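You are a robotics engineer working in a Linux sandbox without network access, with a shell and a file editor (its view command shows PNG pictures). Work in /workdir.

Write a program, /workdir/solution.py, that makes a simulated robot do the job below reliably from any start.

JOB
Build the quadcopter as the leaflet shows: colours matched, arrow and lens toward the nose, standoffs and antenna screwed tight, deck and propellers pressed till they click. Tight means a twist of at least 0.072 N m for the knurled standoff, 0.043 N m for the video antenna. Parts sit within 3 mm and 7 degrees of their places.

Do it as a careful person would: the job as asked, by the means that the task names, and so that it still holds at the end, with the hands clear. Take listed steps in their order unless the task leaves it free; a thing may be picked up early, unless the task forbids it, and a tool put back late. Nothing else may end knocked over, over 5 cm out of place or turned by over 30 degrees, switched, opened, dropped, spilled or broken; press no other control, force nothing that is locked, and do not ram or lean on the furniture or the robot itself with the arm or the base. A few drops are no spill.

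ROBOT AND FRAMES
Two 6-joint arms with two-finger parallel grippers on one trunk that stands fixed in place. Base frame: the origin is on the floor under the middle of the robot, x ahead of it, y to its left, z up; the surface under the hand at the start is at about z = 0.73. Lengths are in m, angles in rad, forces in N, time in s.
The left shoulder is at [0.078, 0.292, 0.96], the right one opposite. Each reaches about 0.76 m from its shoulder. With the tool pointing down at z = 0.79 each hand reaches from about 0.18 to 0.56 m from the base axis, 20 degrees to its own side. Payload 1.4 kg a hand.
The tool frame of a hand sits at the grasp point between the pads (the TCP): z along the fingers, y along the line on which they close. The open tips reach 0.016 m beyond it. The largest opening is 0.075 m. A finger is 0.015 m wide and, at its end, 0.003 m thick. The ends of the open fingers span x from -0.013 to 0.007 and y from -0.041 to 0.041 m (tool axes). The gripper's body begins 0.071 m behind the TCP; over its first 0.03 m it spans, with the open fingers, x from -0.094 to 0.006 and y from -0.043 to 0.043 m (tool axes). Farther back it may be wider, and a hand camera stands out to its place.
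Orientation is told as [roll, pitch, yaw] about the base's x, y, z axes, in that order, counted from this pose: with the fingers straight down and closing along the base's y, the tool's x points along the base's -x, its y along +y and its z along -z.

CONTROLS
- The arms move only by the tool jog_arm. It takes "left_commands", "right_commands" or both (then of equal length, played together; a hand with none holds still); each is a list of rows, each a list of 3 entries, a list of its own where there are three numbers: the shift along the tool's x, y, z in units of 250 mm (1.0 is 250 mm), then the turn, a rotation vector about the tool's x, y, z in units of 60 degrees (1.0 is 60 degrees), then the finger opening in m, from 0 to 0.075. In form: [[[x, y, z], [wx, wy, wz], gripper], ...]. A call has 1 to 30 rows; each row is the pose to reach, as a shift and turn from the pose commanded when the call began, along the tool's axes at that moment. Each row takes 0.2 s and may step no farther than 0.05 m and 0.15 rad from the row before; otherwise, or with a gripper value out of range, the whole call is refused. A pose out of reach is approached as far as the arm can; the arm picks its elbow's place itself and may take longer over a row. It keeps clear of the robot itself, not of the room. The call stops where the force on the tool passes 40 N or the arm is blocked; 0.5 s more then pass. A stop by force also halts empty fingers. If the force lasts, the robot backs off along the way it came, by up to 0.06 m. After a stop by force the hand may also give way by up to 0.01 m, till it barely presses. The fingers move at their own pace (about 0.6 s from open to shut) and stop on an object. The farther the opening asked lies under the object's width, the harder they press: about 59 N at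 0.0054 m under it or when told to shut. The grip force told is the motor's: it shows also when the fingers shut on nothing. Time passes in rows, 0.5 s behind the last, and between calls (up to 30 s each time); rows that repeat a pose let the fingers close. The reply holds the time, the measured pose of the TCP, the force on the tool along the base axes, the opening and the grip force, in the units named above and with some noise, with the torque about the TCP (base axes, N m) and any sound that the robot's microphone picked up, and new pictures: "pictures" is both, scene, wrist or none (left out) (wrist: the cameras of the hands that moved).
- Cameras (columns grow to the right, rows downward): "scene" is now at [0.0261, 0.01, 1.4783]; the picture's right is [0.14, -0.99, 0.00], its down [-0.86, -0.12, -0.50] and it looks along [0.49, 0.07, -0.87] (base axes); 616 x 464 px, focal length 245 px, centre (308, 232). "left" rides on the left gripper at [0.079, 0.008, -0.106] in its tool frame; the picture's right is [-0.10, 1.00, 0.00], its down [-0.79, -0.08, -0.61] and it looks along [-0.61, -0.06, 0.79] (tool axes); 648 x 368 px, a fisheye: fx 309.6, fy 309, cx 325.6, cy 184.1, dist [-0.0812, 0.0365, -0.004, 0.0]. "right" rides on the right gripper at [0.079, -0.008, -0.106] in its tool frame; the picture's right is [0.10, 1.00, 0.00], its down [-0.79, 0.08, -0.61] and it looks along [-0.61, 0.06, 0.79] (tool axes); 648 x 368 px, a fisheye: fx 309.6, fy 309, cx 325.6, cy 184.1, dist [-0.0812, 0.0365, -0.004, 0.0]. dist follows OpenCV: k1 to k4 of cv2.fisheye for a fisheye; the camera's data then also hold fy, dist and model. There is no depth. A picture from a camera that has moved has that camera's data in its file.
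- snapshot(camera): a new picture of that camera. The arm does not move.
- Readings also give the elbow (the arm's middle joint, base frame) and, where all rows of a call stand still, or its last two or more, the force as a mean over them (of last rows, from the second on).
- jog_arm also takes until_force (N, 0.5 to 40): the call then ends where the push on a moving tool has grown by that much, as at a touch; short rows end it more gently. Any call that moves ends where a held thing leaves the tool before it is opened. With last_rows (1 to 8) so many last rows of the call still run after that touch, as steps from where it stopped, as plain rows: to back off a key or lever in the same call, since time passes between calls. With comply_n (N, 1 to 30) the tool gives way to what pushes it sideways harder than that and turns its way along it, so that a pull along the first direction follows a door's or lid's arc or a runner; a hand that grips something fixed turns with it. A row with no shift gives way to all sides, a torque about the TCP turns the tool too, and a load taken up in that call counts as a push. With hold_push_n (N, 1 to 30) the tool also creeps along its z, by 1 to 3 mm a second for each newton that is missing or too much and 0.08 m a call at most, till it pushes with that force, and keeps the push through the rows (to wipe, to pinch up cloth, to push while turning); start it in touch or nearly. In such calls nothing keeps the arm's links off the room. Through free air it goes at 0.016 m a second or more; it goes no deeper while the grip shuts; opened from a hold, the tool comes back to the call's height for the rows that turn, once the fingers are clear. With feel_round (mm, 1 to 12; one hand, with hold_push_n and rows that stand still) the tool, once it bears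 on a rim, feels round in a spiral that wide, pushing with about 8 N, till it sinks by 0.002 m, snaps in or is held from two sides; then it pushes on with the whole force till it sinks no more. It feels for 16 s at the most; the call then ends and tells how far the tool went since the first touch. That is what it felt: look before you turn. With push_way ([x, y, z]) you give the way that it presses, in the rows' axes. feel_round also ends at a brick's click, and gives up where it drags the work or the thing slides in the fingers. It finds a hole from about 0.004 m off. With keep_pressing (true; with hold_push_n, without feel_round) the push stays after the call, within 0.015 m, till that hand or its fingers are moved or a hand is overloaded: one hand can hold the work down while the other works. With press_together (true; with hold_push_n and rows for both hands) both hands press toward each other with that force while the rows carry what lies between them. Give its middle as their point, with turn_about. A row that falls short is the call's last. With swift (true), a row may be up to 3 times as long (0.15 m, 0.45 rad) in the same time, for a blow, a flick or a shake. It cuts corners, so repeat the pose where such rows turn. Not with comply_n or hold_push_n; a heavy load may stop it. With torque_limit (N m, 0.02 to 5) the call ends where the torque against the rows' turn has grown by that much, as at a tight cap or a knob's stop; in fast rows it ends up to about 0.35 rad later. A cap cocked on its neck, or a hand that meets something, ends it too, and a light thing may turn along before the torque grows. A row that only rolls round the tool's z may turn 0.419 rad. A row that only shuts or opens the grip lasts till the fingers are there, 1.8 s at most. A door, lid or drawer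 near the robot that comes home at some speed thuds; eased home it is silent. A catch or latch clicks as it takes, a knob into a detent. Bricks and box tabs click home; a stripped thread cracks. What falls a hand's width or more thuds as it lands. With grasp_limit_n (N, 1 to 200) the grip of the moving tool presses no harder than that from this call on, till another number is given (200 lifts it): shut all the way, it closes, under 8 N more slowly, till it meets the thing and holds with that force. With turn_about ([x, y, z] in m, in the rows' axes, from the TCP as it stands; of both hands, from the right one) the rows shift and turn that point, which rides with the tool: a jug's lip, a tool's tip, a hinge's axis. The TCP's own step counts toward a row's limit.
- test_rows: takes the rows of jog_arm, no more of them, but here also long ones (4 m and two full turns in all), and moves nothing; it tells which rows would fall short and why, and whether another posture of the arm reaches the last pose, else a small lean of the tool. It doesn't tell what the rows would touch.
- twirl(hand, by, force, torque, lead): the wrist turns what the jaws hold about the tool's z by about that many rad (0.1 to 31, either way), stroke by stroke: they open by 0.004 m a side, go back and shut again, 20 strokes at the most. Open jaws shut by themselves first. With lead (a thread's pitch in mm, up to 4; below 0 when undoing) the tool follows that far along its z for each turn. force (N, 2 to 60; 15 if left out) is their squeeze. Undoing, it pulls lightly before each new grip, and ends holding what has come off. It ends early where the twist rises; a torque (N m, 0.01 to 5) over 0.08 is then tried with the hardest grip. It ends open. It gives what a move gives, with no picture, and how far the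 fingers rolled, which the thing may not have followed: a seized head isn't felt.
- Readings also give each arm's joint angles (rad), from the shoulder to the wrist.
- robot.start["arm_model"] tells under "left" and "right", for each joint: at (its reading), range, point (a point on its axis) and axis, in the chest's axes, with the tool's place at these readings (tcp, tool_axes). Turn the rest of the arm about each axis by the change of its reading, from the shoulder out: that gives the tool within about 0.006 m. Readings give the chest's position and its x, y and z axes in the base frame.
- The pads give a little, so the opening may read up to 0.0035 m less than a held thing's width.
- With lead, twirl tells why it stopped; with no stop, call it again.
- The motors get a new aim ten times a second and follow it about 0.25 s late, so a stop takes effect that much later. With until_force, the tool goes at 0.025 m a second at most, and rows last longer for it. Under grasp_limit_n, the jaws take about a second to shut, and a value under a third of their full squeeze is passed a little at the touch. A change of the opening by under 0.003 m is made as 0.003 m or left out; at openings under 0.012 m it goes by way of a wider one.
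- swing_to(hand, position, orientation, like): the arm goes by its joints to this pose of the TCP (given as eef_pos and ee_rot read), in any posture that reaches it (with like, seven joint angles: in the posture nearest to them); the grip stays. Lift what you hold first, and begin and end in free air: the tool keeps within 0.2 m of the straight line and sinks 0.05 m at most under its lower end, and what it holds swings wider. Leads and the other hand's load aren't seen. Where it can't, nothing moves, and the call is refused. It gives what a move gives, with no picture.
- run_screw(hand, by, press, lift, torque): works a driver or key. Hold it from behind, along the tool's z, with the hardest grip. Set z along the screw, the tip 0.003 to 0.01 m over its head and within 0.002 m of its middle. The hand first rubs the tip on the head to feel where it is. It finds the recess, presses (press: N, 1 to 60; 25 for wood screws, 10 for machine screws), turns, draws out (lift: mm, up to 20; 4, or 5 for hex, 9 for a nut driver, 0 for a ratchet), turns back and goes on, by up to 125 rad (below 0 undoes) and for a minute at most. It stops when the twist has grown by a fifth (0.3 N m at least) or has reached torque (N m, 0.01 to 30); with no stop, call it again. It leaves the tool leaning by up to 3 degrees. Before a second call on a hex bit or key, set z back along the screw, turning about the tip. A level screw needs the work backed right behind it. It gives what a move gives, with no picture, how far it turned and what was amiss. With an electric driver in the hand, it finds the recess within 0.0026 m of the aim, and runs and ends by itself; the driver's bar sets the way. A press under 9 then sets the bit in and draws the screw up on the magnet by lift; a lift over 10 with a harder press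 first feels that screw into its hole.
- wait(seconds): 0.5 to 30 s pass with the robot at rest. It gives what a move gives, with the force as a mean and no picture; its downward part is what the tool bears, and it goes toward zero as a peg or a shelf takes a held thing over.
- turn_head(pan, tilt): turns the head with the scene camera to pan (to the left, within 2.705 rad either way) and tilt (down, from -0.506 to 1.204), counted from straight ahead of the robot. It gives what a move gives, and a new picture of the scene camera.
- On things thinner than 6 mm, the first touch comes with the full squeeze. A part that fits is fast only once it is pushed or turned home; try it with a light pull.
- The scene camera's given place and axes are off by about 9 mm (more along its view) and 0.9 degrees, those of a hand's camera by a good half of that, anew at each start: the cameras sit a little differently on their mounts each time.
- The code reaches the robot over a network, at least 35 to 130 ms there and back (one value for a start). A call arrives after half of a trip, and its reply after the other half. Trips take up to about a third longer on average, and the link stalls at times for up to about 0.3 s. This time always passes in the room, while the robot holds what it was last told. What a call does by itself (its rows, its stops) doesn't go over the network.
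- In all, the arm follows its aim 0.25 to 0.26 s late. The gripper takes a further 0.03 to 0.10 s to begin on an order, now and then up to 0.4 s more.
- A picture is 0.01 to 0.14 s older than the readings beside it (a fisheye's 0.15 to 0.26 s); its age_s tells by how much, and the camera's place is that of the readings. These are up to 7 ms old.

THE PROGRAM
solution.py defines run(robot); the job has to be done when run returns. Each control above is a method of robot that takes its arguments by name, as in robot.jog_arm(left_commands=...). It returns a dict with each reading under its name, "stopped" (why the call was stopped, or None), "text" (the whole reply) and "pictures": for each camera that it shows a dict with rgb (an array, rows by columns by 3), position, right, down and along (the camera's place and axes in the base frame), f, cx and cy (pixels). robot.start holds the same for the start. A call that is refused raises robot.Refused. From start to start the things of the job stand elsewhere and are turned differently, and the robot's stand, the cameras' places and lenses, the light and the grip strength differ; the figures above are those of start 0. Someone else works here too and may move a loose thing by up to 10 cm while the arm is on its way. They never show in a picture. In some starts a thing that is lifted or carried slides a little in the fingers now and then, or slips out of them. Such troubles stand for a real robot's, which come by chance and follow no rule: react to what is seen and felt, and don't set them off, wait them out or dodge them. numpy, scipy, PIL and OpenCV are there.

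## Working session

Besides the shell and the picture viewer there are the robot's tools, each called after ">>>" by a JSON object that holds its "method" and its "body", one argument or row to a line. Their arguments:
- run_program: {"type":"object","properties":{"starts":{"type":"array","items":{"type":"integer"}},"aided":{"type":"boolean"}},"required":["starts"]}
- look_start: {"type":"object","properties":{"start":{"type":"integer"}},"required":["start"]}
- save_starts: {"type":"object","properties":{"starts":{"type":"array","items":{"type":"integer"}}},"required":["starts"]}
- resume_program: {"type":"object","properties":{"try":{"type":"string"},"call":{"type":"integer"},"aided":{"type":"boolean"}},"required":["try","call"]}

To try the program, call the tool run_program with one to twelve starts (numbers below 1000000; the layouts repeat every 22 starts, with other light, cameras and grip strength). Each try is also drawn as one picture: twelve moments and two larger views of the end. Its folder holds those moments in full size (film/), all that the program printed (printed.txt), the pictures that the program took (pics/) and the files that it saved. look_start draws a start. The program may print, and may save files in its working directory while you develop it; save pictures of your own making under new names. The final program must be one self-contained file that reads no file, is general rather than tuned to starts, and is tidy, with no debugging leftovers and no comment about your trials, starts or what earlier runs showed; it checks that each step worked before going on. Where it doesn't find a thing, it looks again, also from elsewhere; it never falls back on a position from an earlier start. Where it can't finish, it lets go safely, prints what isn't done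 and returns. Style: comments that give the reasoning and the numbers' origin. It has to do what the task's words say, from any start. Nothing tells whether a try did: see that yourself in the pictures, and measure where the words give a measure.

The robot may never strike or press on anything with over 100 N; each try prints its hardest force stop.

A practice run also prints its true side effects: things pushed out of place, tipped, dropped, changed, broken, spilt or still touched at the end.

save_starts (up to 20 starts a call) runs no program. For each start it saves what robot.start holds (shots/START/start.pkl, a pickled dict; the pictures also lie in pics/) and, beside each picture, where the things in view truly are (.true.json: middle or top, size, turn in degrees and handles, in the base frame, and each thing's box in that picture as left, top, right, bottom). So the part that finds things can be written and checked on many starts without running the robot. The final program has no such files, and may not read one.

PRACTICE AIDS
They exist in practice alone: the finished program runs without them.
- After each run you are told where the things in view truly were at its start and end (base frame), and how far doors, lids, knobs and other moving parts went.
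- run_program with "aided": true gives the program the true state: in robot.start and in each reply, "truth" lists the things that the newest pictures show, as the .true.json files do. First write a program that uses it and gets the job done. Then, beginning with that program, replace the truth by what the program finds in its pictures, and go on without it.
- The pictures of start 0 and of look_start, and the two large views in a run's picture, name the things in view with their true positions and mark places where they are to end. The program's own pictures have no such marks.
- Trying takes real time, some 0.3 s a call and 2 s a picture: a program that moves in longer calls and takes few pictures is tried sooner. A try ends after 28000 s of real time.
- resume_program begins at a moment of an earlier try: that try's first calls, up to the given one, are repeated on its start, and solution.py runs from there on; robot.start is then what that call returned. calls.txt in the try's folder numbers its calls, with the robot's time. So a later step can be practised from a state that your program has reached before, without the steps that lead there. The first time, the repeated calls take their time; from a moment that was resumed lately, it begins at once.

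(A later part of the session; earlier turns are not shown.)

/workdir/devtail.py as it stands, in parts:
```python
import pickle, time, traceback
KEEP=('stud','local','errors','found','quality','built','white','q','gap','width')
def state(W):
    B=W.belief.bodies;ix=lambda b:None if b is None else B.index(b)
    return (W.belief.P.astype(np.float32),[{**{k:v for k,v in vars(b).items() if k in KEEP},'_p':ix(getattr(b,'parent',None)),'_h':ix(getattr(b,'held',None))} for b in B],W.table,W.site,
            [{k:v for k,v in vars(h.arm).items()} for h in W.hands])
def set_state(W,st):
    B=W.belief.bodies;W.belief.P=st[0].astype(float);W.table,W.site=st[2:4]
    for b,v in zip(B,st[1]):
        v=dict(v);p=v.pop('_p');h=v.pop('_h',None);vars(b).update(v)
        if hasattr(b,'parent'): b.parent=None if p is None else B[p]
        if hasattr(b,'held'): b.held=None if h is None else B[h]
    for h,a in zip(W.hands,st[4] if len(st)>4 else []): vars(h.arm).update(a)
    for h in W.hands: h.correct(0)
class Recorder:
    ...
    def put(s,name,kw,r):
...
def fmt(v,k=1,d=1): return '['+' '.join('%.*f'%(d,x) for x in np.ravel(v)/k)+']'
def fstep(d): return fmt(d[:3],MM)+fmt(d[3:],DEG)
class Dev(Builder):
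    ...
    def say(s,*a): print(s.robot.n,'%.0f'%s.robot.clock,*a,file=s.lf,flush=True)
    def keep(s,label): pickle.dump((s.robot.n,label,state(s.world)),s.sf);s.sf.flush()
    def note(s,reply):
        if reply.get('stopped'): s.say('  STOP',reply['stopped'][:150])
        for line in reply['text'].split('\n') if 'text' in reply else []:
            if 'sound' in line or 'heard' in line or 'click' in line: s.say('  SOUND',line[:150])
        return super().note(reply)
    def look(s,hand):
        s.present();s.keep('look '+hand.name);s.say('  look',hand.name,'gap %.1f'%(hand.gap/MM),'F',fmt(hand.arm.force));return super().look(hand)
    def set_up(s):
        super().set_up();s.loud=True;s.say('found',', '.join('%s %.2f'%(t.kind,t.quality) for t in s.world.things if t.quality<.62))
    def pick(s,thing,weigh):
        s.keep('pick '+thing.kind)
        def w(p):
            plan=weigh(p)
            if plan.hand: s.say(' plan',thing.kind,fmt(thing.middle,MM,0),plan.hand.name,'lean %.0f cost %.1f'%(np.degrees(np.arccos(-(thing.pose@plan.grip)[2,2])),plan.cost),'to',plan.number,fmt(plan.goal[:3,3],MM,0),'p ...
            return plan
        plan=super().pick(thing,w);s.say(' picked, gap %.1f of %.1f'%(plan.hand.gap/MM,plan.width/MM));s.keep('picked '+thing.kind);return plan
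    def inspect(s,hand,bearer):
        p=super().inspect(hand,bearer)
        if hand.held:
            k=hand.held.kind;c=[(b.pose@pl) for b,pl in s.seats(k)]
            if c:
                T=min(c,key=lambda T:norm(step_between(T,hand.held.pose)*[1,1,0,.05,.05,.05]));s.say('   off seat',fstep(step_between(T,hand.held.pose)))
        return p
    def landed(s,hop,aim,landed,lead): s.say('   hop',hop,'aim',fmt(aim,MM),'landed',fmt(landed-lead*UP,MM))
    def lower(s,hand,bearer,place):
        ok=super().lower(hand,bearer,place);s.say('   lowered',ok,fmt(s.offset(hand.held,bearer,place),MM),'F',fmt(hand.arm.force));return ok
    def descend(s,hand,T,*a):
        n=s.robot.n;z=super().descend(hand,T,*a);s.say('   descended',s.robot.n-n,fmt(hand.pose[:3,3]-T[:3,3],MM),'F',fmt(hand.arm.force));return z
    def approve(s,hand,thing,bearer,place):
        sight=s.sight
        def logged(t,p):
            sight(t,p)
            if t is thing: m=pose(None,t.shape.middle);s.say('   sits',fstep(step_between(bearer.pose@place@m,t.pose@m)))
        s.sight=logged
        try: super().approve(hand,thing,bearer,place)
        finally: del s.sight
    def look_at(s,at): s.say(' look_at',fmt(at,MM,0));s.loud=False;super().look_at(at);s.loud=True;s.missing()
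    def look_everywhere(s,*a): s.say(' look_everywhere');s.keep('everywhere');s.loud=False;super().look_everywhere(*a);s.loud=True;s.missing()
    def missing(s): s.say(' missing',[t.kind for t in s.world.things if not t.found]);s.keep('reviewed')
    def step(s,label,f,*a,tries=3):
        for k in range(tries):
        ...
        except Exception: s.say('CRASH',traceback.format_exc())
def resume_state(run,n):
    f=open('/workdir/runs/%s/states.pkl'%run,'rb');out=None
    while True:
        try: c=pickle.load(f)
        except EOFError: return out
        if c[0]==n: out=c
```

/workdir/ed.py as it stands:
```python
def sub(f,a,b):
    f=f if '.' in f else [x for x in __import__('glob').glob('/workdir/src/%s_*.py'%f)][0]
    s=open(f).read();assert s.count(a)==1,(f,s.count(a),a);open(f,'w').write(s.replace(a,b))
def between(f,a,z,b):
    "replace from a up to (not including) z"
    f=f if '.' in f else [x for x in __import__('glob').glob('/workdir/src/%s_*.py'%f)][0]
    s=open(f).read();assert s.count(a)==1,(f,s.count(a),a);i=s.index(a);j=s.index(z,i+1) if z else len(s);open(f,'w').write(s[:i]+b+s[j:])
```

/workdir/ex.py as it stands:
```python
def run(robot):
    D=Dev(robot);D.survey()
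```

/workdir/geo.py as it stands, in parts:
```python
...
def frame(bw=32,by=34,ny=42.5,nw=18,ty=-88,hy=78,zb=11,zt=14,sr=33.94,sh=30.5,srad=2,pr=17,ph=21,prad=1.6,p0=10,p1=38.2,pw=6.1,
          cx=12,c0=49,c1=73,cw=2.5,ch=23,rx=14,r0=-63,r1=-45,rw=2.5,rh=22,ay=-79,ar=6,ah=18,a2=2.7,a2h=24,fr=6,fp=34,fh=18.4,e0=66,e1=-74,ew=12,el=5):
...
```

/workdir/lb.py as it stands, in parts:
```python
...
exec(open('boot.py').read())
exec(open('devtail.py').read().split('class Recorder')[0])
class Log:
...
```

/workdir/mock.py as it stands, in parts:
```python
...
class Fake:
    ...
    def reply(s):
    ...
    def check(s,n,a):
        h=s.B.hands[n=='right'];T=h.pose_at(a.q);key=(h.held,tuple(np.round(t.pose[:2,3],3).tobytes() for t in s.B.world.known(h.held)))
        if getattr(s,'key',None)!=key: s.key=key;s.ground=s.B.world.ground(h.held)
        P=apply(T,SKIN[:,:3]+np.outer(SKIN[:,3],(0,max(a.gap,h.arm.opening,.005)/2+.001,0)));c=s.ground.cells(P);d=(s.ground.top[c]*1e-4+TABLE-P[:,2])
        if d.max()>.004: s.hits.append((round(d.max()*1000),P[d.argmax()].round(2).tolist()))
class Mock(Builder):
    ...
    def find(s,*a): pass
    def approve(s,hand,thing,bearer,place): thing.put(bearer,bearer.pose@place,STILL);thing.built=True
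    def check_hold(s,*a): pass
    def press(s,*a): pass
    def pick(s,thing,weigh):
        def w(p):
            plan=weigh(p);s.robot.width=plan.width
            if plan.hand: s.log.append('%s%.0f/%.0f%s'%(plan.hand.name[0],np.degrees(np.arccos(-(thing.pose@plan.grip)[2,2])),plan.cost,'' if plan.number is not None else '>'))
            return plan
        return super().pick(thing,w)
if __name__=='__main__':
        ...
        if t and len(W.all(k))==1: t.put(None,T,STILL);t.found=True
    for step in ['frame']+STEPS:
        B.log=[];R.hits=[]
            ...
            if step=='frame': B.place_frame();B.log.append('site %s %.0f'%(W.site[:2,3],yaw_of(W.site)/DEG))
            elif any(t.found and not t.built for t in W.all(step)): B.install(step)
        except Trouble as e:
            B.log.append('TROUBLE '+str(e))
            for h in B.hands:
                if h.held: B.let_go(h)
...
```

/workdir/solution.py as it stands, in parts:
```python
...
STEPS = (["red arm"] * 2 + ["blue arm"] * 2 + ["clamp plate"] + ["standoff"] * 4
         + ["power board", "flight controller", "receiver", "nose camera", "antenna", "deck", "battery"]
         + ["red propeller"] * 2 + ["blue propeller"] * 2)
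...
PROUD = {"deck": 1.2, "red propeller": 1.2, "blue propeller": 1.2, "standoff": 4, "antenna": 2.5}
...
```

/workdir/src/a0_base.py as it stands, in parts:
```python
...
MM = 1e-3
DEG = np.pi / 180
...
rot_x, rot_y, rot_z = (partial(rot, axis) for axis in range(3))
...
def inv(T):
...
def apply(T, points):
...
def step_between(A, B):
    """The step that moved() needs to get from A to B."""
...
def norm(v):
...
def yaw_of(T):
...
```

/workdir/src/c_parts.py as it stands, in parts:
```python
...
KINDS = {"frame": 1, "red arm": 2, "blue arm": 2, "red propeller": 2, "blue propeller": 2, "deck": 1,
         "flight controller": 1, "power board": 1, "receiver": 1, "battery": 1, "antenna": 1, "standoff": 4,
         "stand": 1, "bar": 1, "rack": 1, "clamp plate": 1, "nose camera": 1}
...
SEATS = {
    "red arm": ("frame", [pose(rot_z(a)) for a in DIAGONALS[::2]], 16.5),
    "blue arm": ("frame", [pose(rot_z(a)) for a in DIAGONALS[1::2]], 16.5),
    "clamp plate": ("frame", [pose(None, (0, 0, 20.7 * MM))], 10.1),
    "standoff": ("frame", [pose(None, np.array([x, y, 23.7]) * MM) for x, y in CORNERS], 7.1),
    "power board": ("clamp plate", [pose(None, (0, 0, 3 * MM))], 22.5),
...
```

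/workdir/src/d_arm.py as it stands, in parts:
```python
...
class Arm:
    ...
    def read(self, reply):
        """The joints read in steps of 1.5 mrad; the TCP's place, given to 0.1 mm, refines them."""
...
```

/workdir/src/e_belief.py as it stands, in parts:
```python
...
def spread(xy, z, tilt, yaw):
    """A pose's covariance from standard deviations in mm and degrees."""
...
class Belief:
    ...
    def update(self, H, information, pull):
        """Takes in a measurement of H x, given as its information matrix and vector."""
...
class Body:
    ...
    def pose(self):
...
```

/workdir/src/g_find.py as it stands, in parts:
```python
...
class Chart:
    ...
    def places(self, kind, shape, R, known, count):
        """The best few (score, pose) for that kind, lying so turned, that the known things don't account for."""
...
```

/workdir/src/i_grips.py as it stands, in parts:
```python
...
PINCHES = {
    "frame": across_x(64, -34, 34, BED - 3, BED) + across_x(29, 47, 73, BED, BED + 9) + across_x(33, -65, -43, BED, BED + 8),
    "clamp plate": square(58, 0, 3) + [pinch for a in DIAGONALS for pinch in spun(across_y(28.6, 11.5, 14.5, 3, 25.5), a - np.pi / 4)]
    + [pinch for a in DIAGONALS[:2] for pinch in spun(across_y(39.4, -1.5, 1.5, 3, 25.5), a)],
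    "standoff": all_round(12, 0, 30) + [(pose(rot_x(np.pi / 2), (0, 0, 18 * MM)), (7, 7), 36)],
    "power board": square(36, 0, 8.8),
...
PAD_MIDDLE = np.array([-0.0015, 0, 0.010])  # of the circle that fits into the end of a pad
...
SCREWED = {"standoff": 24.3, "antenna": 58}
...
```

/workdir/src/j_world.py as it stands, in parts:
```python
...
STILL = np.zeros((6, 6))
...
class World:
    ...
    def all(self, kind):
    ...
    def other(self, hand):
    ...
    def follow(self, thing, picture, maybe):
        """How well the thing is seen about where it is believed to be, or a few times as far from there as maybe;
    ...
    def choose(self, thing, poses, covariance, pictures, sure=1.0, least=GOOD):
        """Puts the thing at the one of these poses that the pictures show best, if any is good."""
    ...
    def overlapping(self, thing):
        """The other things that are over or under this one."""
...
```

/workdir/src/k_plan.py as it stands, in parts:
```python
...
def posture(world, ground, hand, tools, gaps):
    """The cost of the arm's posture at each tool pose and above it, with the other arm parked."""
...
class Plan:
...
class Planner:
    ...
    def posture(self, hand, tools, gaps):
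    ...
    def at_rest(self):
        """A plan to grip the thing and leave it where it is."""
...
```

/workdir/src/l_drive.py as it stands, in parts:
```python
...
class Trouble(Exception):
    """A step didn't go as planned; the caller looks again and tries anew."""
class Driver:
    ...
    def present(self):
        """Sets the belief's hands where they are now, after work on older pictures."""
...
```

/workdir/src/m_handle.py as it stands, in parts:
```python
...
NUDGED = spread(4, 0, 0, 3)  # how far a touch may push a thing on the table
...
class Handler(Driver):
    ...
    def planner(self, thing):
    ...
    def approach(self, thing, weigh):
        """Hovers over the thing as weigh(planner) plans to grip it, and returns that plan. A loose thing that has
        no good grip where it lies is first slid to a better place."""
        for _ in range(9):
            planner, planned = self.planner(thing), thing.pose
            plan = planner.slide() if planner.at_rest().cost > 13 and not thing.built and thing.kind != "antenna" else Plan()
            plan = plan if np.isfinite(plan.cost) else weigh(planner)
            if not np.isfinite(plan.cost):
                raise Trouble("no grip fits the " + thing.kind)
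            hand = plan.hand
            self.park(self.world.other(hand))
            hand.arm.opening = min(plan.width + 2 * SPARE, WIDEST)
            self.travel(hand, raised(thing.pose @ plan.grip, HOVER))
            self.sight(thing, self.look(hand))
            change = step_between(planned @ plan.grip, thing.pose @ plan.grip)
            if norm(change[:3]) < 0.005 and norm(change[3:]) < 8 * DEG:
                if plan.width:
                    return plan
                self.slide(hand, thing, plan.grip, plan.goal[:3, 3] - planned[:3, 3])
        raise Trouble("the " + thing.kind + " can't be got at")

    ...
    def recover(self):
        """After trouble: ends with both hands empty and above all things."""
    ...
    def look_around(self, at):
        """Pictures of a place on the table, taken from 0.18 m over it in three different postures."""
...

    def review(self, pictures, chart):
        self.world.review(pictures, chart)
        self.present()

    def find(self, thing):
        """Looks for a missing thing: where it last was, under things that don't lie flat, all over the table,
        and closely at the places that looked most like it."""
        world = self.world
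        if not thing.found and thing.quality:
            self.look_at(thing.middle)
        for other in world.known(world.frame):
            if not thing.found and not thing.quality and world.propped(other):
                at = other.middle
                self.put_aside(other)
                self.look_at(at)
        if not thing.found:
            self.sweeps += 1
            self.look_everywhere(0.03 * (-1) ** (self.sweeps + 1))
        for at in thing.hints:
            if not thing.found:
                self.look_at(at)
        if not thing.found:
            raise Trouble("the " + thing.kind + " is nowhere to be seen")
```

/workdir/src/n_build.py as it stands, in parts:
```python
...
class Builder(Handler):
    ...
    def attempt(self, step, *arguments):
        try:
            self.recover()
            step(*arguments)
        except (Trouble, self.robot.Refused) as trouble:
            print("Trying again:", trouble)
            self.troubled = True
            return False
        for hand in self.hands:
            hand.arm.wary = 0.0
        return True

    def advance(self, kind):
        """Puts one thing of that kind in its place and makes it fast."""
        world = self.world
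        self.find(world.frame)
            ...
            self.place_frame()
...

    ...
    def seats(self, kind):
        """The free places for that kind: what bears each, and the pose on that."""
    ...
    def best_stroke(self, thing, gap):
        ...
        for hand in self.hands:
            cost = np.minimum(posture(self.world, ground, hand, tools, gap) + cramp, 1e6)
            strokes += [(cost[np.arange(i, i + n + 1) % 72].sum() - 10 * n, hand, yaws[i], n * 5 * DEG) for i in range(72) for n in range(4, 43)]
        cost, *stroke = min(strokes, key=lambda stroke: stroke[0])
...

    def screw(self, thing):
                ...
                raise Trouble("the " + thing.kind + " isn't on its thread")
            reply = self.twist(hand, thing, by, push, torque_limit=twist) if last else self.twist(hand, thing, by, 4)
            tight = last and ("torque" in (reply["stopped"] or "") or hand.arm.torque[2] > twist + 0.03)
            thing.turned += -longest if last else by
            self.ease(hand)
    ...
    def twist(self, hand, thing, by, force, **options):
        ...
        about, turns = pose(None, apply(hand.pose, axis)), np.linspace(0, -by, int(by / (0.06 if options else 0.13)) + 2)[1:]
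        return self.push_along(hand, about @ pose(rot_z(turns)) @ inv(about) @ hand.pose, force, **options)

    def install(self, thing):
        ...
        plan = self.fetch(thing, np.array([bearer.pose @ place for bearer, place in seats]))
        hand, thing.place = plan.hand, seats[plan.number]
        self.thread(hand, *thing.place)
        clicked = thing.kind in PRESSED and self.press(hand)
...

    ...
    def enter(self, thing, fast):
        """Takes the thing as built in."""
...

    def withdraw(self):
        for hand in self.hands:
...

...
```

```bash
cd /workdir && cat > e1.py <<'EOF'
from ed import *
between('n','''    def review(self, pictures, chart):''','''    def withdraw(self):''','''    def review(self, pictures, chart):
        """A thing that has left the fingers over its place may have dropped into it."""
        super().review(pictures, chart)
        thing = self.task
        if thing and thing.place and not thing.built:
            bearer, place = thing.place
            if not thing.found:
                thing.found = bool(self.world.choose(thing, [bearer.pose @ place], spread(1.5, 3, 3, 3), pictures))
                self.present()
            if thing.found and self.sits(thing, bearer, place):
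                self.enter(thing, thing.kind not in PROUD)

    def confirm(self):
        """A last look from three sides at the things that lie loose in their places. One that is gone counts as not built in."""
        world = self.world
        pictures = self.look_around(world.frame.middle)
        if not sum(world.follow(world.frame, picture, NUDGED) for picture in pictures):
            world.frame.found = False
            self.find(world.frame)
            raise Trouble("the quadcopter has moved")
        for thing in world.all("receiver") + world.all("nose camera") + world.all("battery"):
            views = world.views(thing, pictures)
            if len(views) > 1 and not sum(world.follow(thing, picture, STILL) for picture in views):
                thing.found = thing.built = thing.fast = False
        self.present()

''')
between('n','''def run(robot):''',None,'''def run(robot):
    builder = Builder(robot)
    undone = builder.build() if builder.insist(builder.set_up) else STEPS
    if not undone and builder.insist(builder.confirm):
        undone = builder.build()
    builder.insist(builder.withdraw)
    print("Not done: " + ", ".join(undone) if undone else "The quadcopter is built.")
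''')
sub('n','''        except (Trouble, self.robot.Refused) as trouble:
''','''        except Exception as trouble:  # also a refused call; whatever it is, the hands must end safe
''')
sub('n','''    def advance(self, kind):''','''    def insist(self, step):
        return any(self.attempt(step) for _ in range(3))

    def advance(self, kind):''')
sub('n','''        hand, thing.place = plan.hand, seats[plan.number]
''','''        hand, thing.place, thing.turned = plan.hand, seats[plan.number], 0.0
''')
sub('n','''            reply = self.twist(hand, thing, by, push, torque_limit=twist) if last else self.twist(hand, thing, by, 4)
            tight = last and ("torque" in (reply["stopped"] or "") or hand.arm.torque[2] > twist + 0.03)
''','''            reply = self.twist(hand, thing, by, push, torque_limit=twist) if last else self.twist(hand, thing, by, 4)
            tight = last and (reply["stopped"] or hand.arm.torque[2] > twist + 0.03)
''')
sub('n','''        return self.push_along(hand, about @ pose(rot_z(turns)) @ inv(about) @ hand.pose, force, **options)
''','''        poses = about @ pose(rot_z(turns)) @ inv(about) @ hand.pose
        if options:  # the push mustn't count as twist
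            self.lean_on(hand, force)
        return self.push_along(hand, poses, force, **options)
''')
sub('m','''            plan = planner.slide() if planner.at_rest().cost > 13 and not thing.built and thing.kind != "antenna" else Plan()
''','''            slides = thing.kind != "antenna" and not any(other.built or other is self.world.frame for other in self.world.overlapping(thing))
            plan = planner.slide() if slides and planner.at_rest().cost > 13 else Plan()
''')
s=open('devtail.py').read()
s=s.replace("KEEP=('stud',","KEEP=('fast','turned','hints','stud',")
s=s.replace("""'_h':ix(getattr(b,'held',None))} for b in B]""","""'_h':ix(getattr(b,'held',None)),'_pl':(ix(b.place[0]),b.place[1]) if getattr(b,'place',None) else None} for b in B]""")
s=s.replace("""h=v.pop('_h',None);vars(b).update(v)""","""h=v.pop('_h',None);pl=v.pop('_pl',None);vars(b).update(v)
        if pl: b.place=(B[pl[0]],pl[1])""")
i=s.index("    def note(s,reply):");j=s.index("def resume_state")
s=s[:i]+'''    def note(s,reply):
        if reply.get('stopped'): s.say('  STOP',reply['stopped'][:130])
        if reply.get('heard'): s.say('  SOUND',reply['heard'])
        if 'out of reach' in reply.get('text',''): s.say('  OUT OF REACH')
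        return super().note(reply)
    def look(s,hand):
        s.present();s.keep('look '+hand.name);s.say('  look',hand.name,'gap %.1f'%(hand.gap/MM),'F',fmt(hand.arm.force));return super().look(hand)
    def set_up(s):
        super().set_up();s.loud=True;s.say('found',', '.join('%s %.2f'%(t.kind,t.quality) for t in s.world.things if t.quality<.62))
    def grasp(s,thing,weigh):
        s.keep('pick '+thing.kind)
        def w(p):
            plan=weigh(p)
            if plan.hand: s.say(' plan',thing.kind,fmt(thing.middle,MM,0),plan.hand.name,'lean %.0f cost %.1f'%(np.degrees(np.arccos(-(thing.pose@plan.grip)[2,2])),plan.cost),'to',plan.number,fmt(plan.goal[:3,3],MM,0),'pad',fmt(apply(plan.grip,PAD_MIDDLE),MM),'w %.0f'%(plan.width/MM))
            return plan
        plan=super().grasp(thing,w);s.say(' gripped, gap %.1f of %.1f'%(plan.hand.gap/MM,plan.width/MM));s.keep('picked '+thing.kind);return plan
    def slide(s,hand,thing,grip,by):
        p=thing.middle;T=thing.pose@grip;s.say(' SLIDE',thing.kind,fmt(p,MM,0),'by',fmt(by,MM,0),hand.name,'lean %.0f roll %.0f'%(np.degrees(np.arccos(-T[2,2])),np.degrees(np.arcsin(T[2,1]))))
        super().slide(hand,thing,grip,by);s.say(' slid',fmt(thing.middle-p,MM,0))
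    def push_along(s,hand,poses,force,**o):
        r=super().push_along(hand,poses,force,**o);s.say('   pushed',force,'F',fmt(hand.arm.force),'M',fmt(hand.arm.torque,1,2),'miss',fstep(step_between(poses[-1],hand.pose)),'gap %.1f'%(hand.gap/MM),'turned %.1f'%s.task.turned if s.task else '');return r
    def lean_on(s,hand,force,q=None):
        p=hand.pose[:3,3];r=super().lean_on(hand,force,q);s.say('   leant',force,'F',fmt(hand.arm.force),'moved',fmt(hand.pose[:3,3]-p,MM));return r
    def inspect(s,hand,bearer):
        p=super().inspect(hand,bearer)
        if hand.held and hand.held.place: b,pl=hand.held.place;s.say('   off seat',fstep(step_between(b.pose@pl,hand.held.pose)))
        else: s.say('   frame at',fmt(s.world.frame.pose[:3,3],MM),'%.1f'%(yaw_of(s.world.frame.pose)/DEG))
        return p
    def offset(s,thing,bearer,place):
        d=super().offset(thing,bearer,place)
        if s.robot.n!=getattr(s,'_n',0): s._n=s.robot.n;s.say('   at',fmt(d,MM),'lead %.1f'%SEATS[thing.kind][2],'F',fmt(thing.parent.arm.force))
        return d
    def lower(s,hand,bearer,place):
        ok=super().lower(hand,bearer,place);s.say('   lowered',ok);return ok
    def descend(s,hand,T,*a):
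        n=s.robot.n;z=super().descend(hand,T,*a);s.say('   descended',s.robot.n-n,fmt(hand.pose[:3,3]-T[:3,3],MM),'F',fmt(hand.arm.force));return z
    def sits(s,t,bearer,place):
        m=pose(None,t.shape.middle);ok=super().sits(t,bearer,place);s.say('   sits',ok,fstep(step_between(bearer.pose@place@m,t.pose@m)));return ok
    def look_at(s,at): s.say(' look_at',fmt(at,MM,0));s.loud=False;super().look_at(at);s.loud=True;s.missing()
    def look_everywhere(s,*a): s.say(' look_everywhere');s.keep('everywhere');s.loud=False;super().look_everywhere(*a);s.loud=True;s.missing()
    def missing(s): s.say(' missing',[t.kind for t in s.world.things if not t.found]);s.keep('reviewed')
    def attempt(s,step,*a):
        label=a[0] if a else step.__name__
        s.keep('step '+label);s.say('STEP',label,'cpu %.0f'%time.process_time())
        try: s.recover();step(*a)
        except Exception as e:
            s.troubled=True;s.fails=getattr(s,'fails',0)+1
            if isinstance(e,Trouble): s.say('TROUBLE',e);print(s.robot.n,str(e)[:50],end=' | ')
            else: s.say('CRASH',traceback.format_exc());print(s.robot.n,'CRASH',repr(e)[:60],end=' | ')
            return False
        for h in s.hands: h.arm.wary=0.0
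        return True
    def build(s):
        undone=[]
        for kind in STEPS:
            left=lambda:not all(t.fast for t in s.world.all(kind));n=getattr(s,'fails',0)
            while left() and getattr(s,'fails',0)<min(n+3+KINDS[kind],14): s.attempt(s.advance,kind)
            if left(): undone.append(kind);s.task=None
        return undone
'''+s[j:]
open('devtail.py','w').write(s)
open('ex.py','w').write('Builder=Dev\n')
s=open('mock.py').read()
s=s.replace("""    def approve(s,hand,thing,bearer,place): thing.put(bearer,bearer.pose@place,STILL);thing.built=True
""","""    def sits(s,*a): return True
    def slide(s,hand,thing,grip,by): s.log.append('slide%.0f'%(norm(by)*1000));super().slide(hand,thing,grip,by);thing.local=pose(thing.local[:3,:3],thing.local[:3,3])
    def best_stroke(s,thing,gap): r=super().best_stroke(thing,gap);s.log.append('%s%.1f'%(r[0].name[0].upper(),r[2]));s.robot.width=PINCHES[thing.kind][0][2]*MM;return r
    def bend(s,*a): return np.zeros(6)
    def twist(s,hand,thing,by,force,**o): r=super().twist(hand,thing,by,force,**o);r['stopped']=bool(o);return r
""")
s=s.replace("def press(s,*a): pass","def press(s,*a): return True").replace("    def pick(s,thing,weigh):","    def grasp(s,thing,weigh):").replace("super().pick(thing,w)","super().grasp(thing,w)")
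s=s.replace("for step in ['frame']+STEPS:","for step in ['frame']+[k for k in STEPS for _ in range(KINDS[k])]:").replace("B.install(step)","B.advance(step)")
s=s.replace("""            B.log.append('TROUBLE '+str(e))
""","""            B.log.append('TROUBLE '+str(e));B.task=None
""")
s=s.replace("h=s.B.hands[n=='right'];","h=s.B.hands[n=='right']\n        if s.B.task and s.B.task.built and not s.B.task.fast and s.B.task.kind in SCREWED and a.gap<.02: return\n        ")
open('mock.py','w').write(s)
EOF
./py e1.py; ./mk; time (./py mock.py 47 48 60 > v/o1 2>&1 & ./py mock.py 52 50 45 > v/o2 2>&1; wait; cat v/o1 v/o2)
```

```text
47 cpu 96 robot 1365 611 121 frame:r4/8> r0/2 site [ 0.37 -0.05] -0 | arm:l0/3 | arm:l8/3 | arm:l32/14> l0/3 | arm:l23/3 | plate:r0/3 | stand:r45/18> l0/2 R3.7 | stand:r0/21> r37/13> l0/3 R3.7 | stand:r45/28> r37/13> l0/3 R3.7 | stand:r22/27> r37/13> r0/3 R3.7 | board:r37/12> r8/4 | contr:l15/3 | recei:slide120 r38/5 | camer:r26/8> r0/2 | anten:r22/9> r0/3 R3.7 | deck:r4/2 | batte:r15/2 | prope:l15/4 | prope:l7/4 | prope:l8/3 | prope:l37/6
48 cpu 95 robot 1416 620 121 frame:r30/7> l0/2 site [0.44 0.16] 160 | arm:l33/8 | arm:l0/3 | arm:l43/10 | arm:l38/5 | plate:l22/6 | stand:r45/15> l0/3 L3.7 | stand:r0/19> r37/12> l0/3 L3.7 | stand:r38/35> l37/13> l0/2 L3.7 | stand:slide50 slide120 r30/23> r37/12> l0/3 L3.7 HIT(1200, [0.66, -0.46, 0.8]) | board:l8/4 | contr:r1/8> l8/3 | recei:l15/2 | camer:r15/2 | anten:r23/9> l0/3 L3.7 | deck:r30/3 | batte:slide120 r37/4 | prope:l7/4 | prope:l15/4 | prope:l7/3 | prope:slide120 l30/5
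60 cpu 82 robot 1329 592 115 frame:l0/5> l0/2 site [0.37 0.02] -0 | arm:l1/3 | arm:l15/3 | arm:l23/4 | arm:l15/3 | plate:r15/7 | stand:r22/22> l45/13> l0/3 L3.7 | stand:r0/20> l37/12> l0/3 L3.7 | stand:r0/20> l37/12> l0/3 L3.7 | stand:r15/24> l37/12> r0/3 R3.7 | board:l8/4 | contr:r3/3 | recei:r0/2 | camer:slide120 r15/2 | anten:r0/11 R3.7 | deck:r15/2 | batte:l15/2 | prope:l7/3 | prope:l45/12> l7/3 | prope:l23/5 | prope:l7/3
52 cpu 81 robot 1309 583 114 frame:r0/2 site [ 0.37 -0.07] 0 | arm:r22/5 | arm:l8/3 | arm:l15/3 | arm:l31/4 | plate:r9/3 | stand:r7/21> r37/12> l0/3 R3.7 | stand:r22/24> r37/12> l0/3 R3.7 | stand:r45/32> l45/13> r0/3 R3.7 | stand:slide80 r15/20> r37/12> r0/3 R3.7 | board:slide120 r37/8 | contr:r8/3 | recei:r30/5 | camer:r15/7> r7/2 | anten:r0/7 R3.7 | deck:r1/2 | batte:r15/2 | prope:l15/4 | prope:l8/3 | prope:l7/3 | prope:l45/8
50 cpu 92 robot 1353 603 117 frame:l14/5> r0/2 site [ 0.39 -0.1 ] -10 | arm:r23/4 | arm:l24/7 | arm:r8/3 | arm:l7/3 | plate:r15/5 | stand:r8/20> r37/13> l0/3 R3.7 | stand:l45/21> l0/4 R3.7 | stand:r37/12> r0/3 R3.7 | stand:slide50 r7/22> r37/12> r0/3 R3.7 | board:r15/5 | contr:slide120 r30/10> r7/3 | recei:r15/2 | camer:r0/2 | anten:r23/9> r0/3 R3.7 | deck:l15/2 | batte:r45/5 | prope:r30/7 | prope:l23/4 | prope:l7/4 | prope:l7/10> r8/3
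45 cpu 90 robot 1376 607 119 frame:r0/2 site [ 0.37 -0.06] 0 | arm:r13/8 | arm:l8/3 | arm:l8/3 | arm:l15/9> l23/3 | plate:r22/8 | stand:r22/25> l0/19> l37/12> l0/3 R3.7 | stand:r0/21> l37/12> l0/2 R3.7 | stand:r15/25> r37/19> l0/3 R3.7 | stand:r8/22> l45/14> l0/4 R3.7 | board:r7/4 | contr:r7/5 | recei:r8/2 | camer:r53/13> l15/2 | anten:r0/3 R3.7 | deck:r8/2 | batte:r8/2 | prope:l8/3 | prope:l7/3 | prope:l15/6 | prope:l30/13> r7/3
real	4m34.358s
user	8m47.222s
sys	0m6.246s
```

```bash
cd /workdir && cat > e1.py <<'EOF'
from ed import *
sub('n','''            cost = np.minimum(posture(self.world, ground, hand, tools, gap) + cramp, 1e6)
''','''            parked = norm(hand.q - hand.arm.parked) < 0.1
            cost = np.minimum(posture(self.world, ground, hand, tools, gap) + cramp + 0.7 * parked, 1e6)
''')
EOF
./py e1.py; ./mk
```

```text
(no output)
```

>>> {"method": "run_program", "body": {
  "starts": [20,21,69,70]
}}

```text
start 20: the program ran to its end; ended at 1882 s after 970 calls; force stops 0; side effects: none; picture: runs/016_start20/film.png
truly, at the start (base frame, m): quadcopter frame middle [0.338, 0.072, 0.745], turned 86.0 degrees; red motor arm middle [0.322, 0.36, 0.754], turned 94.0 degrees; blue motor arm middle [0.479, 0.078, 0.748], turned 112.0 degrees; red motor arm middle [0.382, 0.364, 0.754], turned 94.0 degrees; blue motor arm middle [0.523, 0.211, 0.748], turned -150.0 degrees; arm clamp plate middle [0.437, -0.042, 0.754], turned 150.0 degrees; green power board middle [0.442, -0.213, 0.734], turned -123.0 degrees; flight controller middle [0.265, -0.043, 0.736], turned -119.0 degrees; nose camera middle [0.575, -0.223, 0.741], turned 26.0 degrees; radio receiver middle [0.547, 0.103, 0.739], turned 3.0 degrees; small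 flight battery middle [0.416, -0.301, 0.743], turned 104.0 degrees; red propeller middle [0.33, 0.5, 0.739], turned 2.0 degrees; blue propeller middle [0.369, 0.21, 0.739], turned -10.0 degrees; red propeller middle [0.236, 0.268, 0.739], turned -85.0 degrees; blue propeller middle [0.536, 0.474, 0.739], turned -1.0 degrees; knurled standoff middle [0.284, -0.313, 0.736], turned 116.0 degrees
truly, at the end (base frame, m): quadcopter frame middle [0.394, 0.154, 0.746], turned 160.0 degrees; red motor arm middle [0.324, 0.115, 0.754], turned -152.0 degrees; blue motor arm middle [0.36, 0.219, 0.754], turned 115.0 degrees; red motor arm middle [0.461, 0.183, 0.754], turned 27.0 degrees; blue motor arm middle [0.427, 0.081, 0.754], turned -63.0 degrees; arm clamp plate middle [0.392, 0.149, 0.764], turned -19.0 degrees; green power board middle [0.392, 0.15, 0.758], turned -110.0 degrees; flight controller middle [0.392, 0.15, 0.769], turned -109.0 degrees; nose camera middle [0.369, 0.087, 0.757], turned 160.0 degrees; radio receiver middle [0.41, 0.2, 0.755], turned 160.0 degrees; small flight battery middle [0.392, 0.15, 0.801], turned 160.0 degrees; red propeller middle [0.28, 0.091, 0.779], turned 27.0 degrees; blue propeller middle [0.338, 0.264, 0.779], turned -65.0 degrees; red propeller middle [0.507, 0.206, 0.779], turned -153.0 degrees; blue propeller middle [0.45, 0.035, 0.779], turned -63.0 degrees; knurled standoff middle [0.362, 0.135, 0.772], turned -47.0 degrees
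457 the standoff isn't in the fingers as it was | 747 a finger met something at the receiver | 780 the nose camera isn't in the fingers as it was | 820 a finger met something at the antenna | 824 the antenna isn't where it was | 825 CRASH ValueError('operands could not be broadcast together with re | 825 CRASH ValueError('operands could not be broadcast together with re | Not done: antenna

start 21: the program ran to its end; ended at 620 s after 305 calls; force stops 0; side effects: none; picture: runs/016_start21/film.png
truly, at the start (base frame, m): quadcopter frame middle [0.493, 0.077, 0.745], turned -108.0 degrees; red motor arm middle [0.515, 0.177, 0.748], turned 169.0 degrees; blue motor arm middle [0.632, 0.205, 0.748], turned -94.0 degrees; red motor arm middle [0.311, 0.321, 0.748], turned 100.0 degrees; blue motor arm middle [0.322, 0.15, 0.748], turned -169.0 degrees; arm clamp plate middle [0.355, 0.015, 0.743], turned -168.0 degrees; green power board middle [0.548, -0.216, 0.734], turned -50.0 degrees; flight controller middle [0.389, -0.235, 0.736], turned 174.0 degrees; nose camera middle [0.283, -0.264, 0.741], turned -113.0 degrees; radio receiver middle [0.637, 0.079, 0.739], turned 155.0 degrees; small flight battery middle [0.418, -0.405, 0.743], turned 106.0 degrees; red propeller middle [0.414, 0.464, 0.739], turned -28.0 degrees; blue propeller middle [0.448, 0.56, 0.739], turned -4.0 degrees; red propeller middle [0.657, 0.397, 0.739], turned 115.0 degrees; blue propeller middle [0.55, 0.472, 0.739], turned -144.0 degrees; knurled standoff middle [0.441, -0.272, 0.736], turned 161.0 degrees
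truly, at the end (base frame, m): quadcopter frame middle [0.413, 0.111, 0.745], turned -130.0 degrees; red motor arm middle [0.514, 0.17, 0.748], turned 166.0 degrees; blue motor arm middle [0.72, -0.217, 0.742], turned 63.0 degrees; red motor arm middle [0.311, 0.321, 0.748], turned 100.0 degrees; blue motor arm middle [0.682, -0.332, 0.748], turned 120.0 degrees; arm clamp plate middle [0.279, -0.049, 0.743], turned -157.0 degrees; green power board middle [0.548, -0.216, 0.734], turned -50.0 degrees; flight controller middle [0.389, -0.235, 0.736], turned 174.0 degrees; nose camera middle [0.283, -0.264, 0.741], turned -113.0 degrees; radio receiver middle [0.637, 0.079, 0.739], turned 155.0 degrees; small flight battery middle [0.418, -0.405, 0.743], turned 106.0 degrees; red propeller middle [0.414, 0.464, 0.739], turned -28.0 degrees; blue propeller middle [0.448, 0.56, 0.739], turned -4.0 degrees; red propeller middle [0.657, 0.397, 0.739], turned 115.0 degrees; blue propeller middle [0.55, 0.472, 0.739], turned -144.0 degrees; knurled standoff middle [0.441, -0.272, 0.736], turned 161.0 degrees
62 the fingers missed the frame | 69 the fingers missed the frame | 76 the fingers missed the frame | 102 the fingers missed the red arm | 112 the fingers missed the red arm | 135 the blue arm isn't where it was | 178 the blue arm isn't where it was | 205 the blue arm isn't where it was | 229 the blue arm isn't where it was | 258 the blue arm isn't where it was | 269 the fingers missed the clamp plate | 279 the fingers missed the clamp plate | 290 the fingers missed the clamp plate | 303 the fingers missed the clamp plate | Not done: red arm, blue arm, clamp plate, standoff, power board, flight controller, receiver, nose camera, antenna, deck, battery, red propeller, blue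 propeller

start 69: the program ran to its end; ended at 1877 s after 990 calls; force stops 0; side effects: none; picture: runs/016_start69/film.png
truly, at the start (base frame, m): quadcopter frame middle [0.324, -0.033, 0.745], turned 13.0 degrees; red motor arm middle [0.393, 0.335, 0.748], turned 148.0 degrees; blue motor arm middle [0.441, 0.477, 0.748], turned -20.0 degrees; red motor arm middle [0.309, 0.145, 0.748], turned -106.0 degrees; blue motor arm middle [0.684, 0.314, 0.748], turned 125.0 degrees; arm clamp plate middle [0.446, -0.137, 0.745], turned -74.0 degrees; green power board middle [0.628, -0.028, 0.734], turned 53.0 degrees; flight controller middle [0.533, 0.096, 0.736], turned -159.0 degrees; nose camera middle [0.635, -0.173, 0.741], turned 69.0 degrees; radio receiver middle [0.771, -0.391, 0.739], turned -28.0 degrees; small flight battery middle [0.541, -0.062, 0.743], turned 125.0 degrees; red propeller middle [0.517, 0.341, 0.739], turned -116.0 degrees; blue propeller middle [0.436, 0.12, 0.739], turned -115.0 degrees; red propeller middle [0.57, 0.192, 0.739], turned -173.0 degrees; blue propeller middle [0.658, 0.429, 0.739], turned 25.0 degrees; knurled standoff middle [0.367, -0.336, 0.736], turned -147.0 degrees
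truly, at the end (base frame, m): quadcopter frame middle [0.355, -0.047, 0.746], turned -90.0 degrees; red motor arm middle [0.415, -0.099, 0.754], turned -42.0 degrees; blue motor arm middle [0.306, -0.102, 0.754], turned -134.0 degrees; red motor arm middle [0.306, 0.007, 0.754], turned 135.0 degrees; blue motor arm middle [0.415, 0.006, 0.754], turned 43.0 degrees; arm clamp plate middle [0.36, -0.047, 0.764], turned -90.0 degrees; green power board middle [0.359, -0.047, 0.758], turned 0.0 degrees; flight controller middle [0.359, -0.047, 0.769], turned 1.0 degrees; nose camera middle [0.426, -0.047, 0.756], turned -89.0 degrees; radio receiver middle [0.771, -0.391, 0.739], turned -28.0 degrees; small flight battery middle [0.541, -0.062, 0.743], turned 125.0 degrees; red propeller middle [0.517, 0.341, 0.739], turned -116.0 degrees; blue propeller middle [0.436, 0.12, 0.739], turned -115.0 degrees; red propeller middle [0.57, 0.192, 0.739], turned -173.0 degrees; blue propeller middle [0.658, 0.429, 0.739], turned 25.0 degrees; knurled standoff middle [0.336, -0.071, 0.772], turned -89.0 degrees
261 the standoff isn't in the fingers as it was | 294 the standoff doesn't sit right | 426 the standoff isn't where it was | 460 the standoff isn't in the fingers as it was | 580 the standoff isn't in the fingers as it was | 644 the standoff doesn't go on | 822 the standoff doesn't go on | 922 the receiver isn't where it was | 924 CRASH ValueError('operands could not be broadcast together with re | 924 CRASH ValueError('operands could not be broadcast together with re | 924 CRASH ValueError('operands could not be broadcast together with re | 989 the antenna isn't where it was | 990 CRASH ValueError('operands could not be broadcast together with re | 990 CRASH ValueError('operands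 could not be broadcast together with re | Not done: standoff, receiver, antenna, deck, battery, red propeller, blue propeller

start 70: the program ran to its end; ended at 1884 s after 940 calls; force stops 0; side effects: none; picture: runs/016_start70/film.png
truly, at the start (base frame, m): quadcopter frame middle [0.468, 0.097, 0.745], turned 85.0 degrees; red motor arm middle [0.628, 0.126, 0.748], turned -127.0 degrees; blue motor arm middle [0.676, 0.396, 0.748], turned -21.0 degrees; red motor arm middle [0.5, 0.365, 0.754], turned 84.0 degrees; blue motor arm middle [0.377, 0.195, 0.748], turned 10.0 degrees; arm clamp plate middle [0.507, -0.039, 0.743], turned -42.0 degrees; green power board middle [0.34, 0.057, 0.734], turned -165.0 degrees; flight controller middle [0.356, -0.326, 0.736], turned 88.0 degrees; nose camera middle [0.366, -0.253, 0.741], turned 38.0 degrees; radio receiver middle [0.426, -0.055, 0.739], turned 94.0 degrees; small flight battery middle [0.764, -0.342, 0.743], turned -125.0 degrees; red propeller middle [0.391, 0.415, 0.739], turned -108.0 degrees; blue propeller middle [0.517, 0.536, 0.739], turned 97.0 degrees; red propeller middle [0.328, 0.321, 0.739], turned 99.0 degrees; blue propeller middle [0.745, 0.49, 0.739], turned 6.0 degrees; knurled standoff middle [0.457, -0.425, 0.736], turned -89.0 degrees
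truly, at the end (base frame, m): quadcopter frame middle [0.433, 0.179, 0.746], turned 160.0 degrees; red motor arm middle [0.364, 0.139, 0.754], turned -151.0 degrees; blue motor arm middle [0.467, 0.106, 0.754], turned -61.0 degrees; red motor arm middle [0.5, 0.208, 0.754], turned 26.0 degrees; blue motor arm middle [0.397, 0.242, 0.754], turned 117.0 degrees; arm clamp plate middle [0.431, 0.174, 0.764], turned -19.0 degrees; green power board middle [0.431, 0.175, 0.758], turned 71.0 degrees; flight controller middle [0.432, 0.174, 0.769], turned 71.0 degrees; nose camera middle [0.409, 0.112, 0.756], turned 161.0 degrees; radio receiver middle [0.449, 0.225, 0.755], turned 160.0 degrees; small flight battery middle [0.764, -0.342, 0.743], turned -125.0 degrees; red propeller middle [0.546, 0.23, 0.779], turned -154.0 degrees; blue propeller middle [0.374, 0.287, 0.779], turned 116.0 degrees; red propeller middle [0.319, 0.114, 0.779], turned 29.0 degrees; blue propeller middle [0.39, -0.019, 0.739], turned 0.0 degrees; knurled standoff middle [0.417, 0.205, 0.772], turned -130.0 degrees
308 the standoff isn't in the fingers as it was | 564 the standoff isn't where it was | 567 CRASH ValueError('operands could not be broadcast together with re | 567 CRASH ValueError('operands could not be broadcast together with re | 567 CRASH ValueError('operands could not be broadcast together with re | 567 CRASH ValueError('operands could not be broadcast together with re | 567 CRASH ValueError('operands could not be broadcast together with re | 650 the nose camera isn't in the fingers as it was | 837 the battery isn't where it was | 839 CRASH ValueError('operands could not be broadcast together with re | 839 CRASH ValueError('operands could not be broadcast together with re |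 839 CRASH ValueError('operands could not be broadcast together with re | 917 the blue propeller isn't where it was | 936 the blue propeller isn't in the fingers as it was | Not done: standoff, battery, blue propeller
```

```bash
cd /workdir; grep -A22 CRASH runs/016_start20/log.txt | head -24 | cut -c1-150; ./lg 016_21 30 115 150 | grep -v "  fit\|^[0-9]* fit"
```

```text
825 1628 CRASH Traceback (most recent call last):
  File "solution.py", line 2753, in attempt
    try: s.recover();step(*a)
                     ~~~~^^^^
  File "solution.py", line 2411, in advance
    self.find(thing)
    ~~~~~~~~~^^^^^^^
  File "solution.py", line 2336, in find
    self.look_at(thing.middle)
    ~~~~~~~~~~~~^^^^^^^^^^^^^^
  File "solution.py", line 2747, in look_at
    def look_at(s,at): s.say(' look_at',fmt(at,MM,0));s.loud=False;super().look_at(at);s.loud=True;s.missing()
                                                                   ~~~~~~~~~~~~~~~^^^^
  File "solution.py", line 2325, in look_at
    self.review(pictures, Chart(pictures, at[:2] - 0.22, at[:2] + 0.22))
    ~~~~~~~~~~~^^^^^^^^^^^^^^^^^^^^^^^^^^^^^^^^^^^^^^^^^^^^^^^^^^^^^^^^^
  File "solution.py", line 2625, in review
    super().review(pictures, chart)
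    ~~~~~~~~~~~~~~^^^^^^^^^^^^^^^^^
  File "solution.py", line 2328, in review
    self.world.review(pictures, chart)
    ~~~~~~~~~~~~~~~~~^^^^^^^^^^^^^^^^^
  File "solution.py", line 1642, in review
--
34 found 
34 STEP red arm cpu 38
34 plan blue arm [319 148 748] right lean 28 cost 10.9 to None [712 -401 714] pad [129.1 4.2 30.3] w 27
37 look right gap 35.1 F [-1.2 -2.3 0.2]
41 descended 1 [1.2 -1.1 0.3] F [-0.1 0.5 1.0]
42 gripped, gap 26.5 of 27.4
44 look right gap 26.5 F [-2.2 1.1 -1.4]
49 descended 1 [-0.1 1.1 1.6] F [-4.7 -0.1 0.9]
52 look right gap 32.8 F [-2.7 0.0 -1.5]
54 plan frame [490 74 745] left lean 8 cost 2.6 to 0 [410 110 730] pad [-0.0 -8.0 17.3] w 64
57 look left gap 71.0 F [-2.5 1.2 0.1]
60 descended 1 [-2.2 0.2 -1.8] F [-0.7 0.1 0.3]
62 TROUBLE the fingers missed the frame
62 STEP red arm cpu 48
63 plan frame [489 74 745] left lean 0 cost 3.1 to 0 [410 110 730] pad [-0.0 -54.0 21.7] w 33
64 look left gap 40.2 F [1.8 -1.0 -0.8]
67 descended 1 [1.0 0.6 0.4] F [-1.8 0.7 0.3]
69 TROUBLE the fingers missed the frame
69 STEP red arm cpu 53
70 plan frame [487 73 746] left lean 23 cost 4.4 to 0 [410 110 730] pad [0.0 0.0 17.3] w 64
71 look left gap 71.0 F [2.7 -1.3 -0.5]
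74 descended 1 [-1.3 0.0 0.7] F [1.1 -0.3 0.0]
76 TROUBLE the fingers missed the frame
76 STEP red arm cpu 58
77 plan frame [483 74 745] left lean 23 cost 4.4 to 0 [410 110 730] pad [-0.0 -51.0 23.8] w 33
78 look left gap 39.8 F [1.6 -0.9 -0.7]
82 descended 2 [-0.3 0.1 -0.8] F [1.4 -0.3 0.6]
83 gripped, gap 32.4 of 33.0
85 look left gap 32.4 F [1.8 -1.1 -1.6]
89 descended 1 [-0.0 0.4 1.9] F [-0.7 0.5 2.8]
92 look left gap 38.2 F [1.9 -0.8 -1.0]
94 plan red arm [513 173 748] left lean 7 cost 3.3 to 1 [409 109 730] pad [65.9 0.0 20.6] w 16
95 look left gap 23.0 F [1.0 -0.2 0.5]
100 descended 1 [-0.5 -0.3 -0.2] F [0.5 0.3 0.2]
102 TROUBLE the fingers missed the red arm
102 STEP red arm cpu 66
103 plan red arm [512 174 748] left lean 22 cost 5.1 to 1 [410 109 730] pad [65.9 0.0 20.6] w 16
104 look left gap 23.0 F [2.8 -0.5 -0.5]
105 plan red arm [506 166 748] left lean 22 cost 5.1 to 1 [410 109 730] pad [65.9 0.0 20.6] w 16
106 look left gap 23.0 F [2.2 -0.6 -0.8]
110 descended 2 [3.3 -1.1 1.1] F [0.4 -1.1 0.5]
112 TROUBLE the fingers missed the red arm
112 STEP blue arm cpu 70
113 plan blue arm [632 202 748] left lean 33 cost 7.4 to 1 [410 109 730] pad [126.0 -3.0 30.3] w 27
114 look left gap 33.9 F [2.4 -0.3 0.3]
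115 plan blue arm [626 206 748] left lean 34 cost 7.6 to 1 [410 109 730] pad [127.3 0.0 33.6] w 27
```

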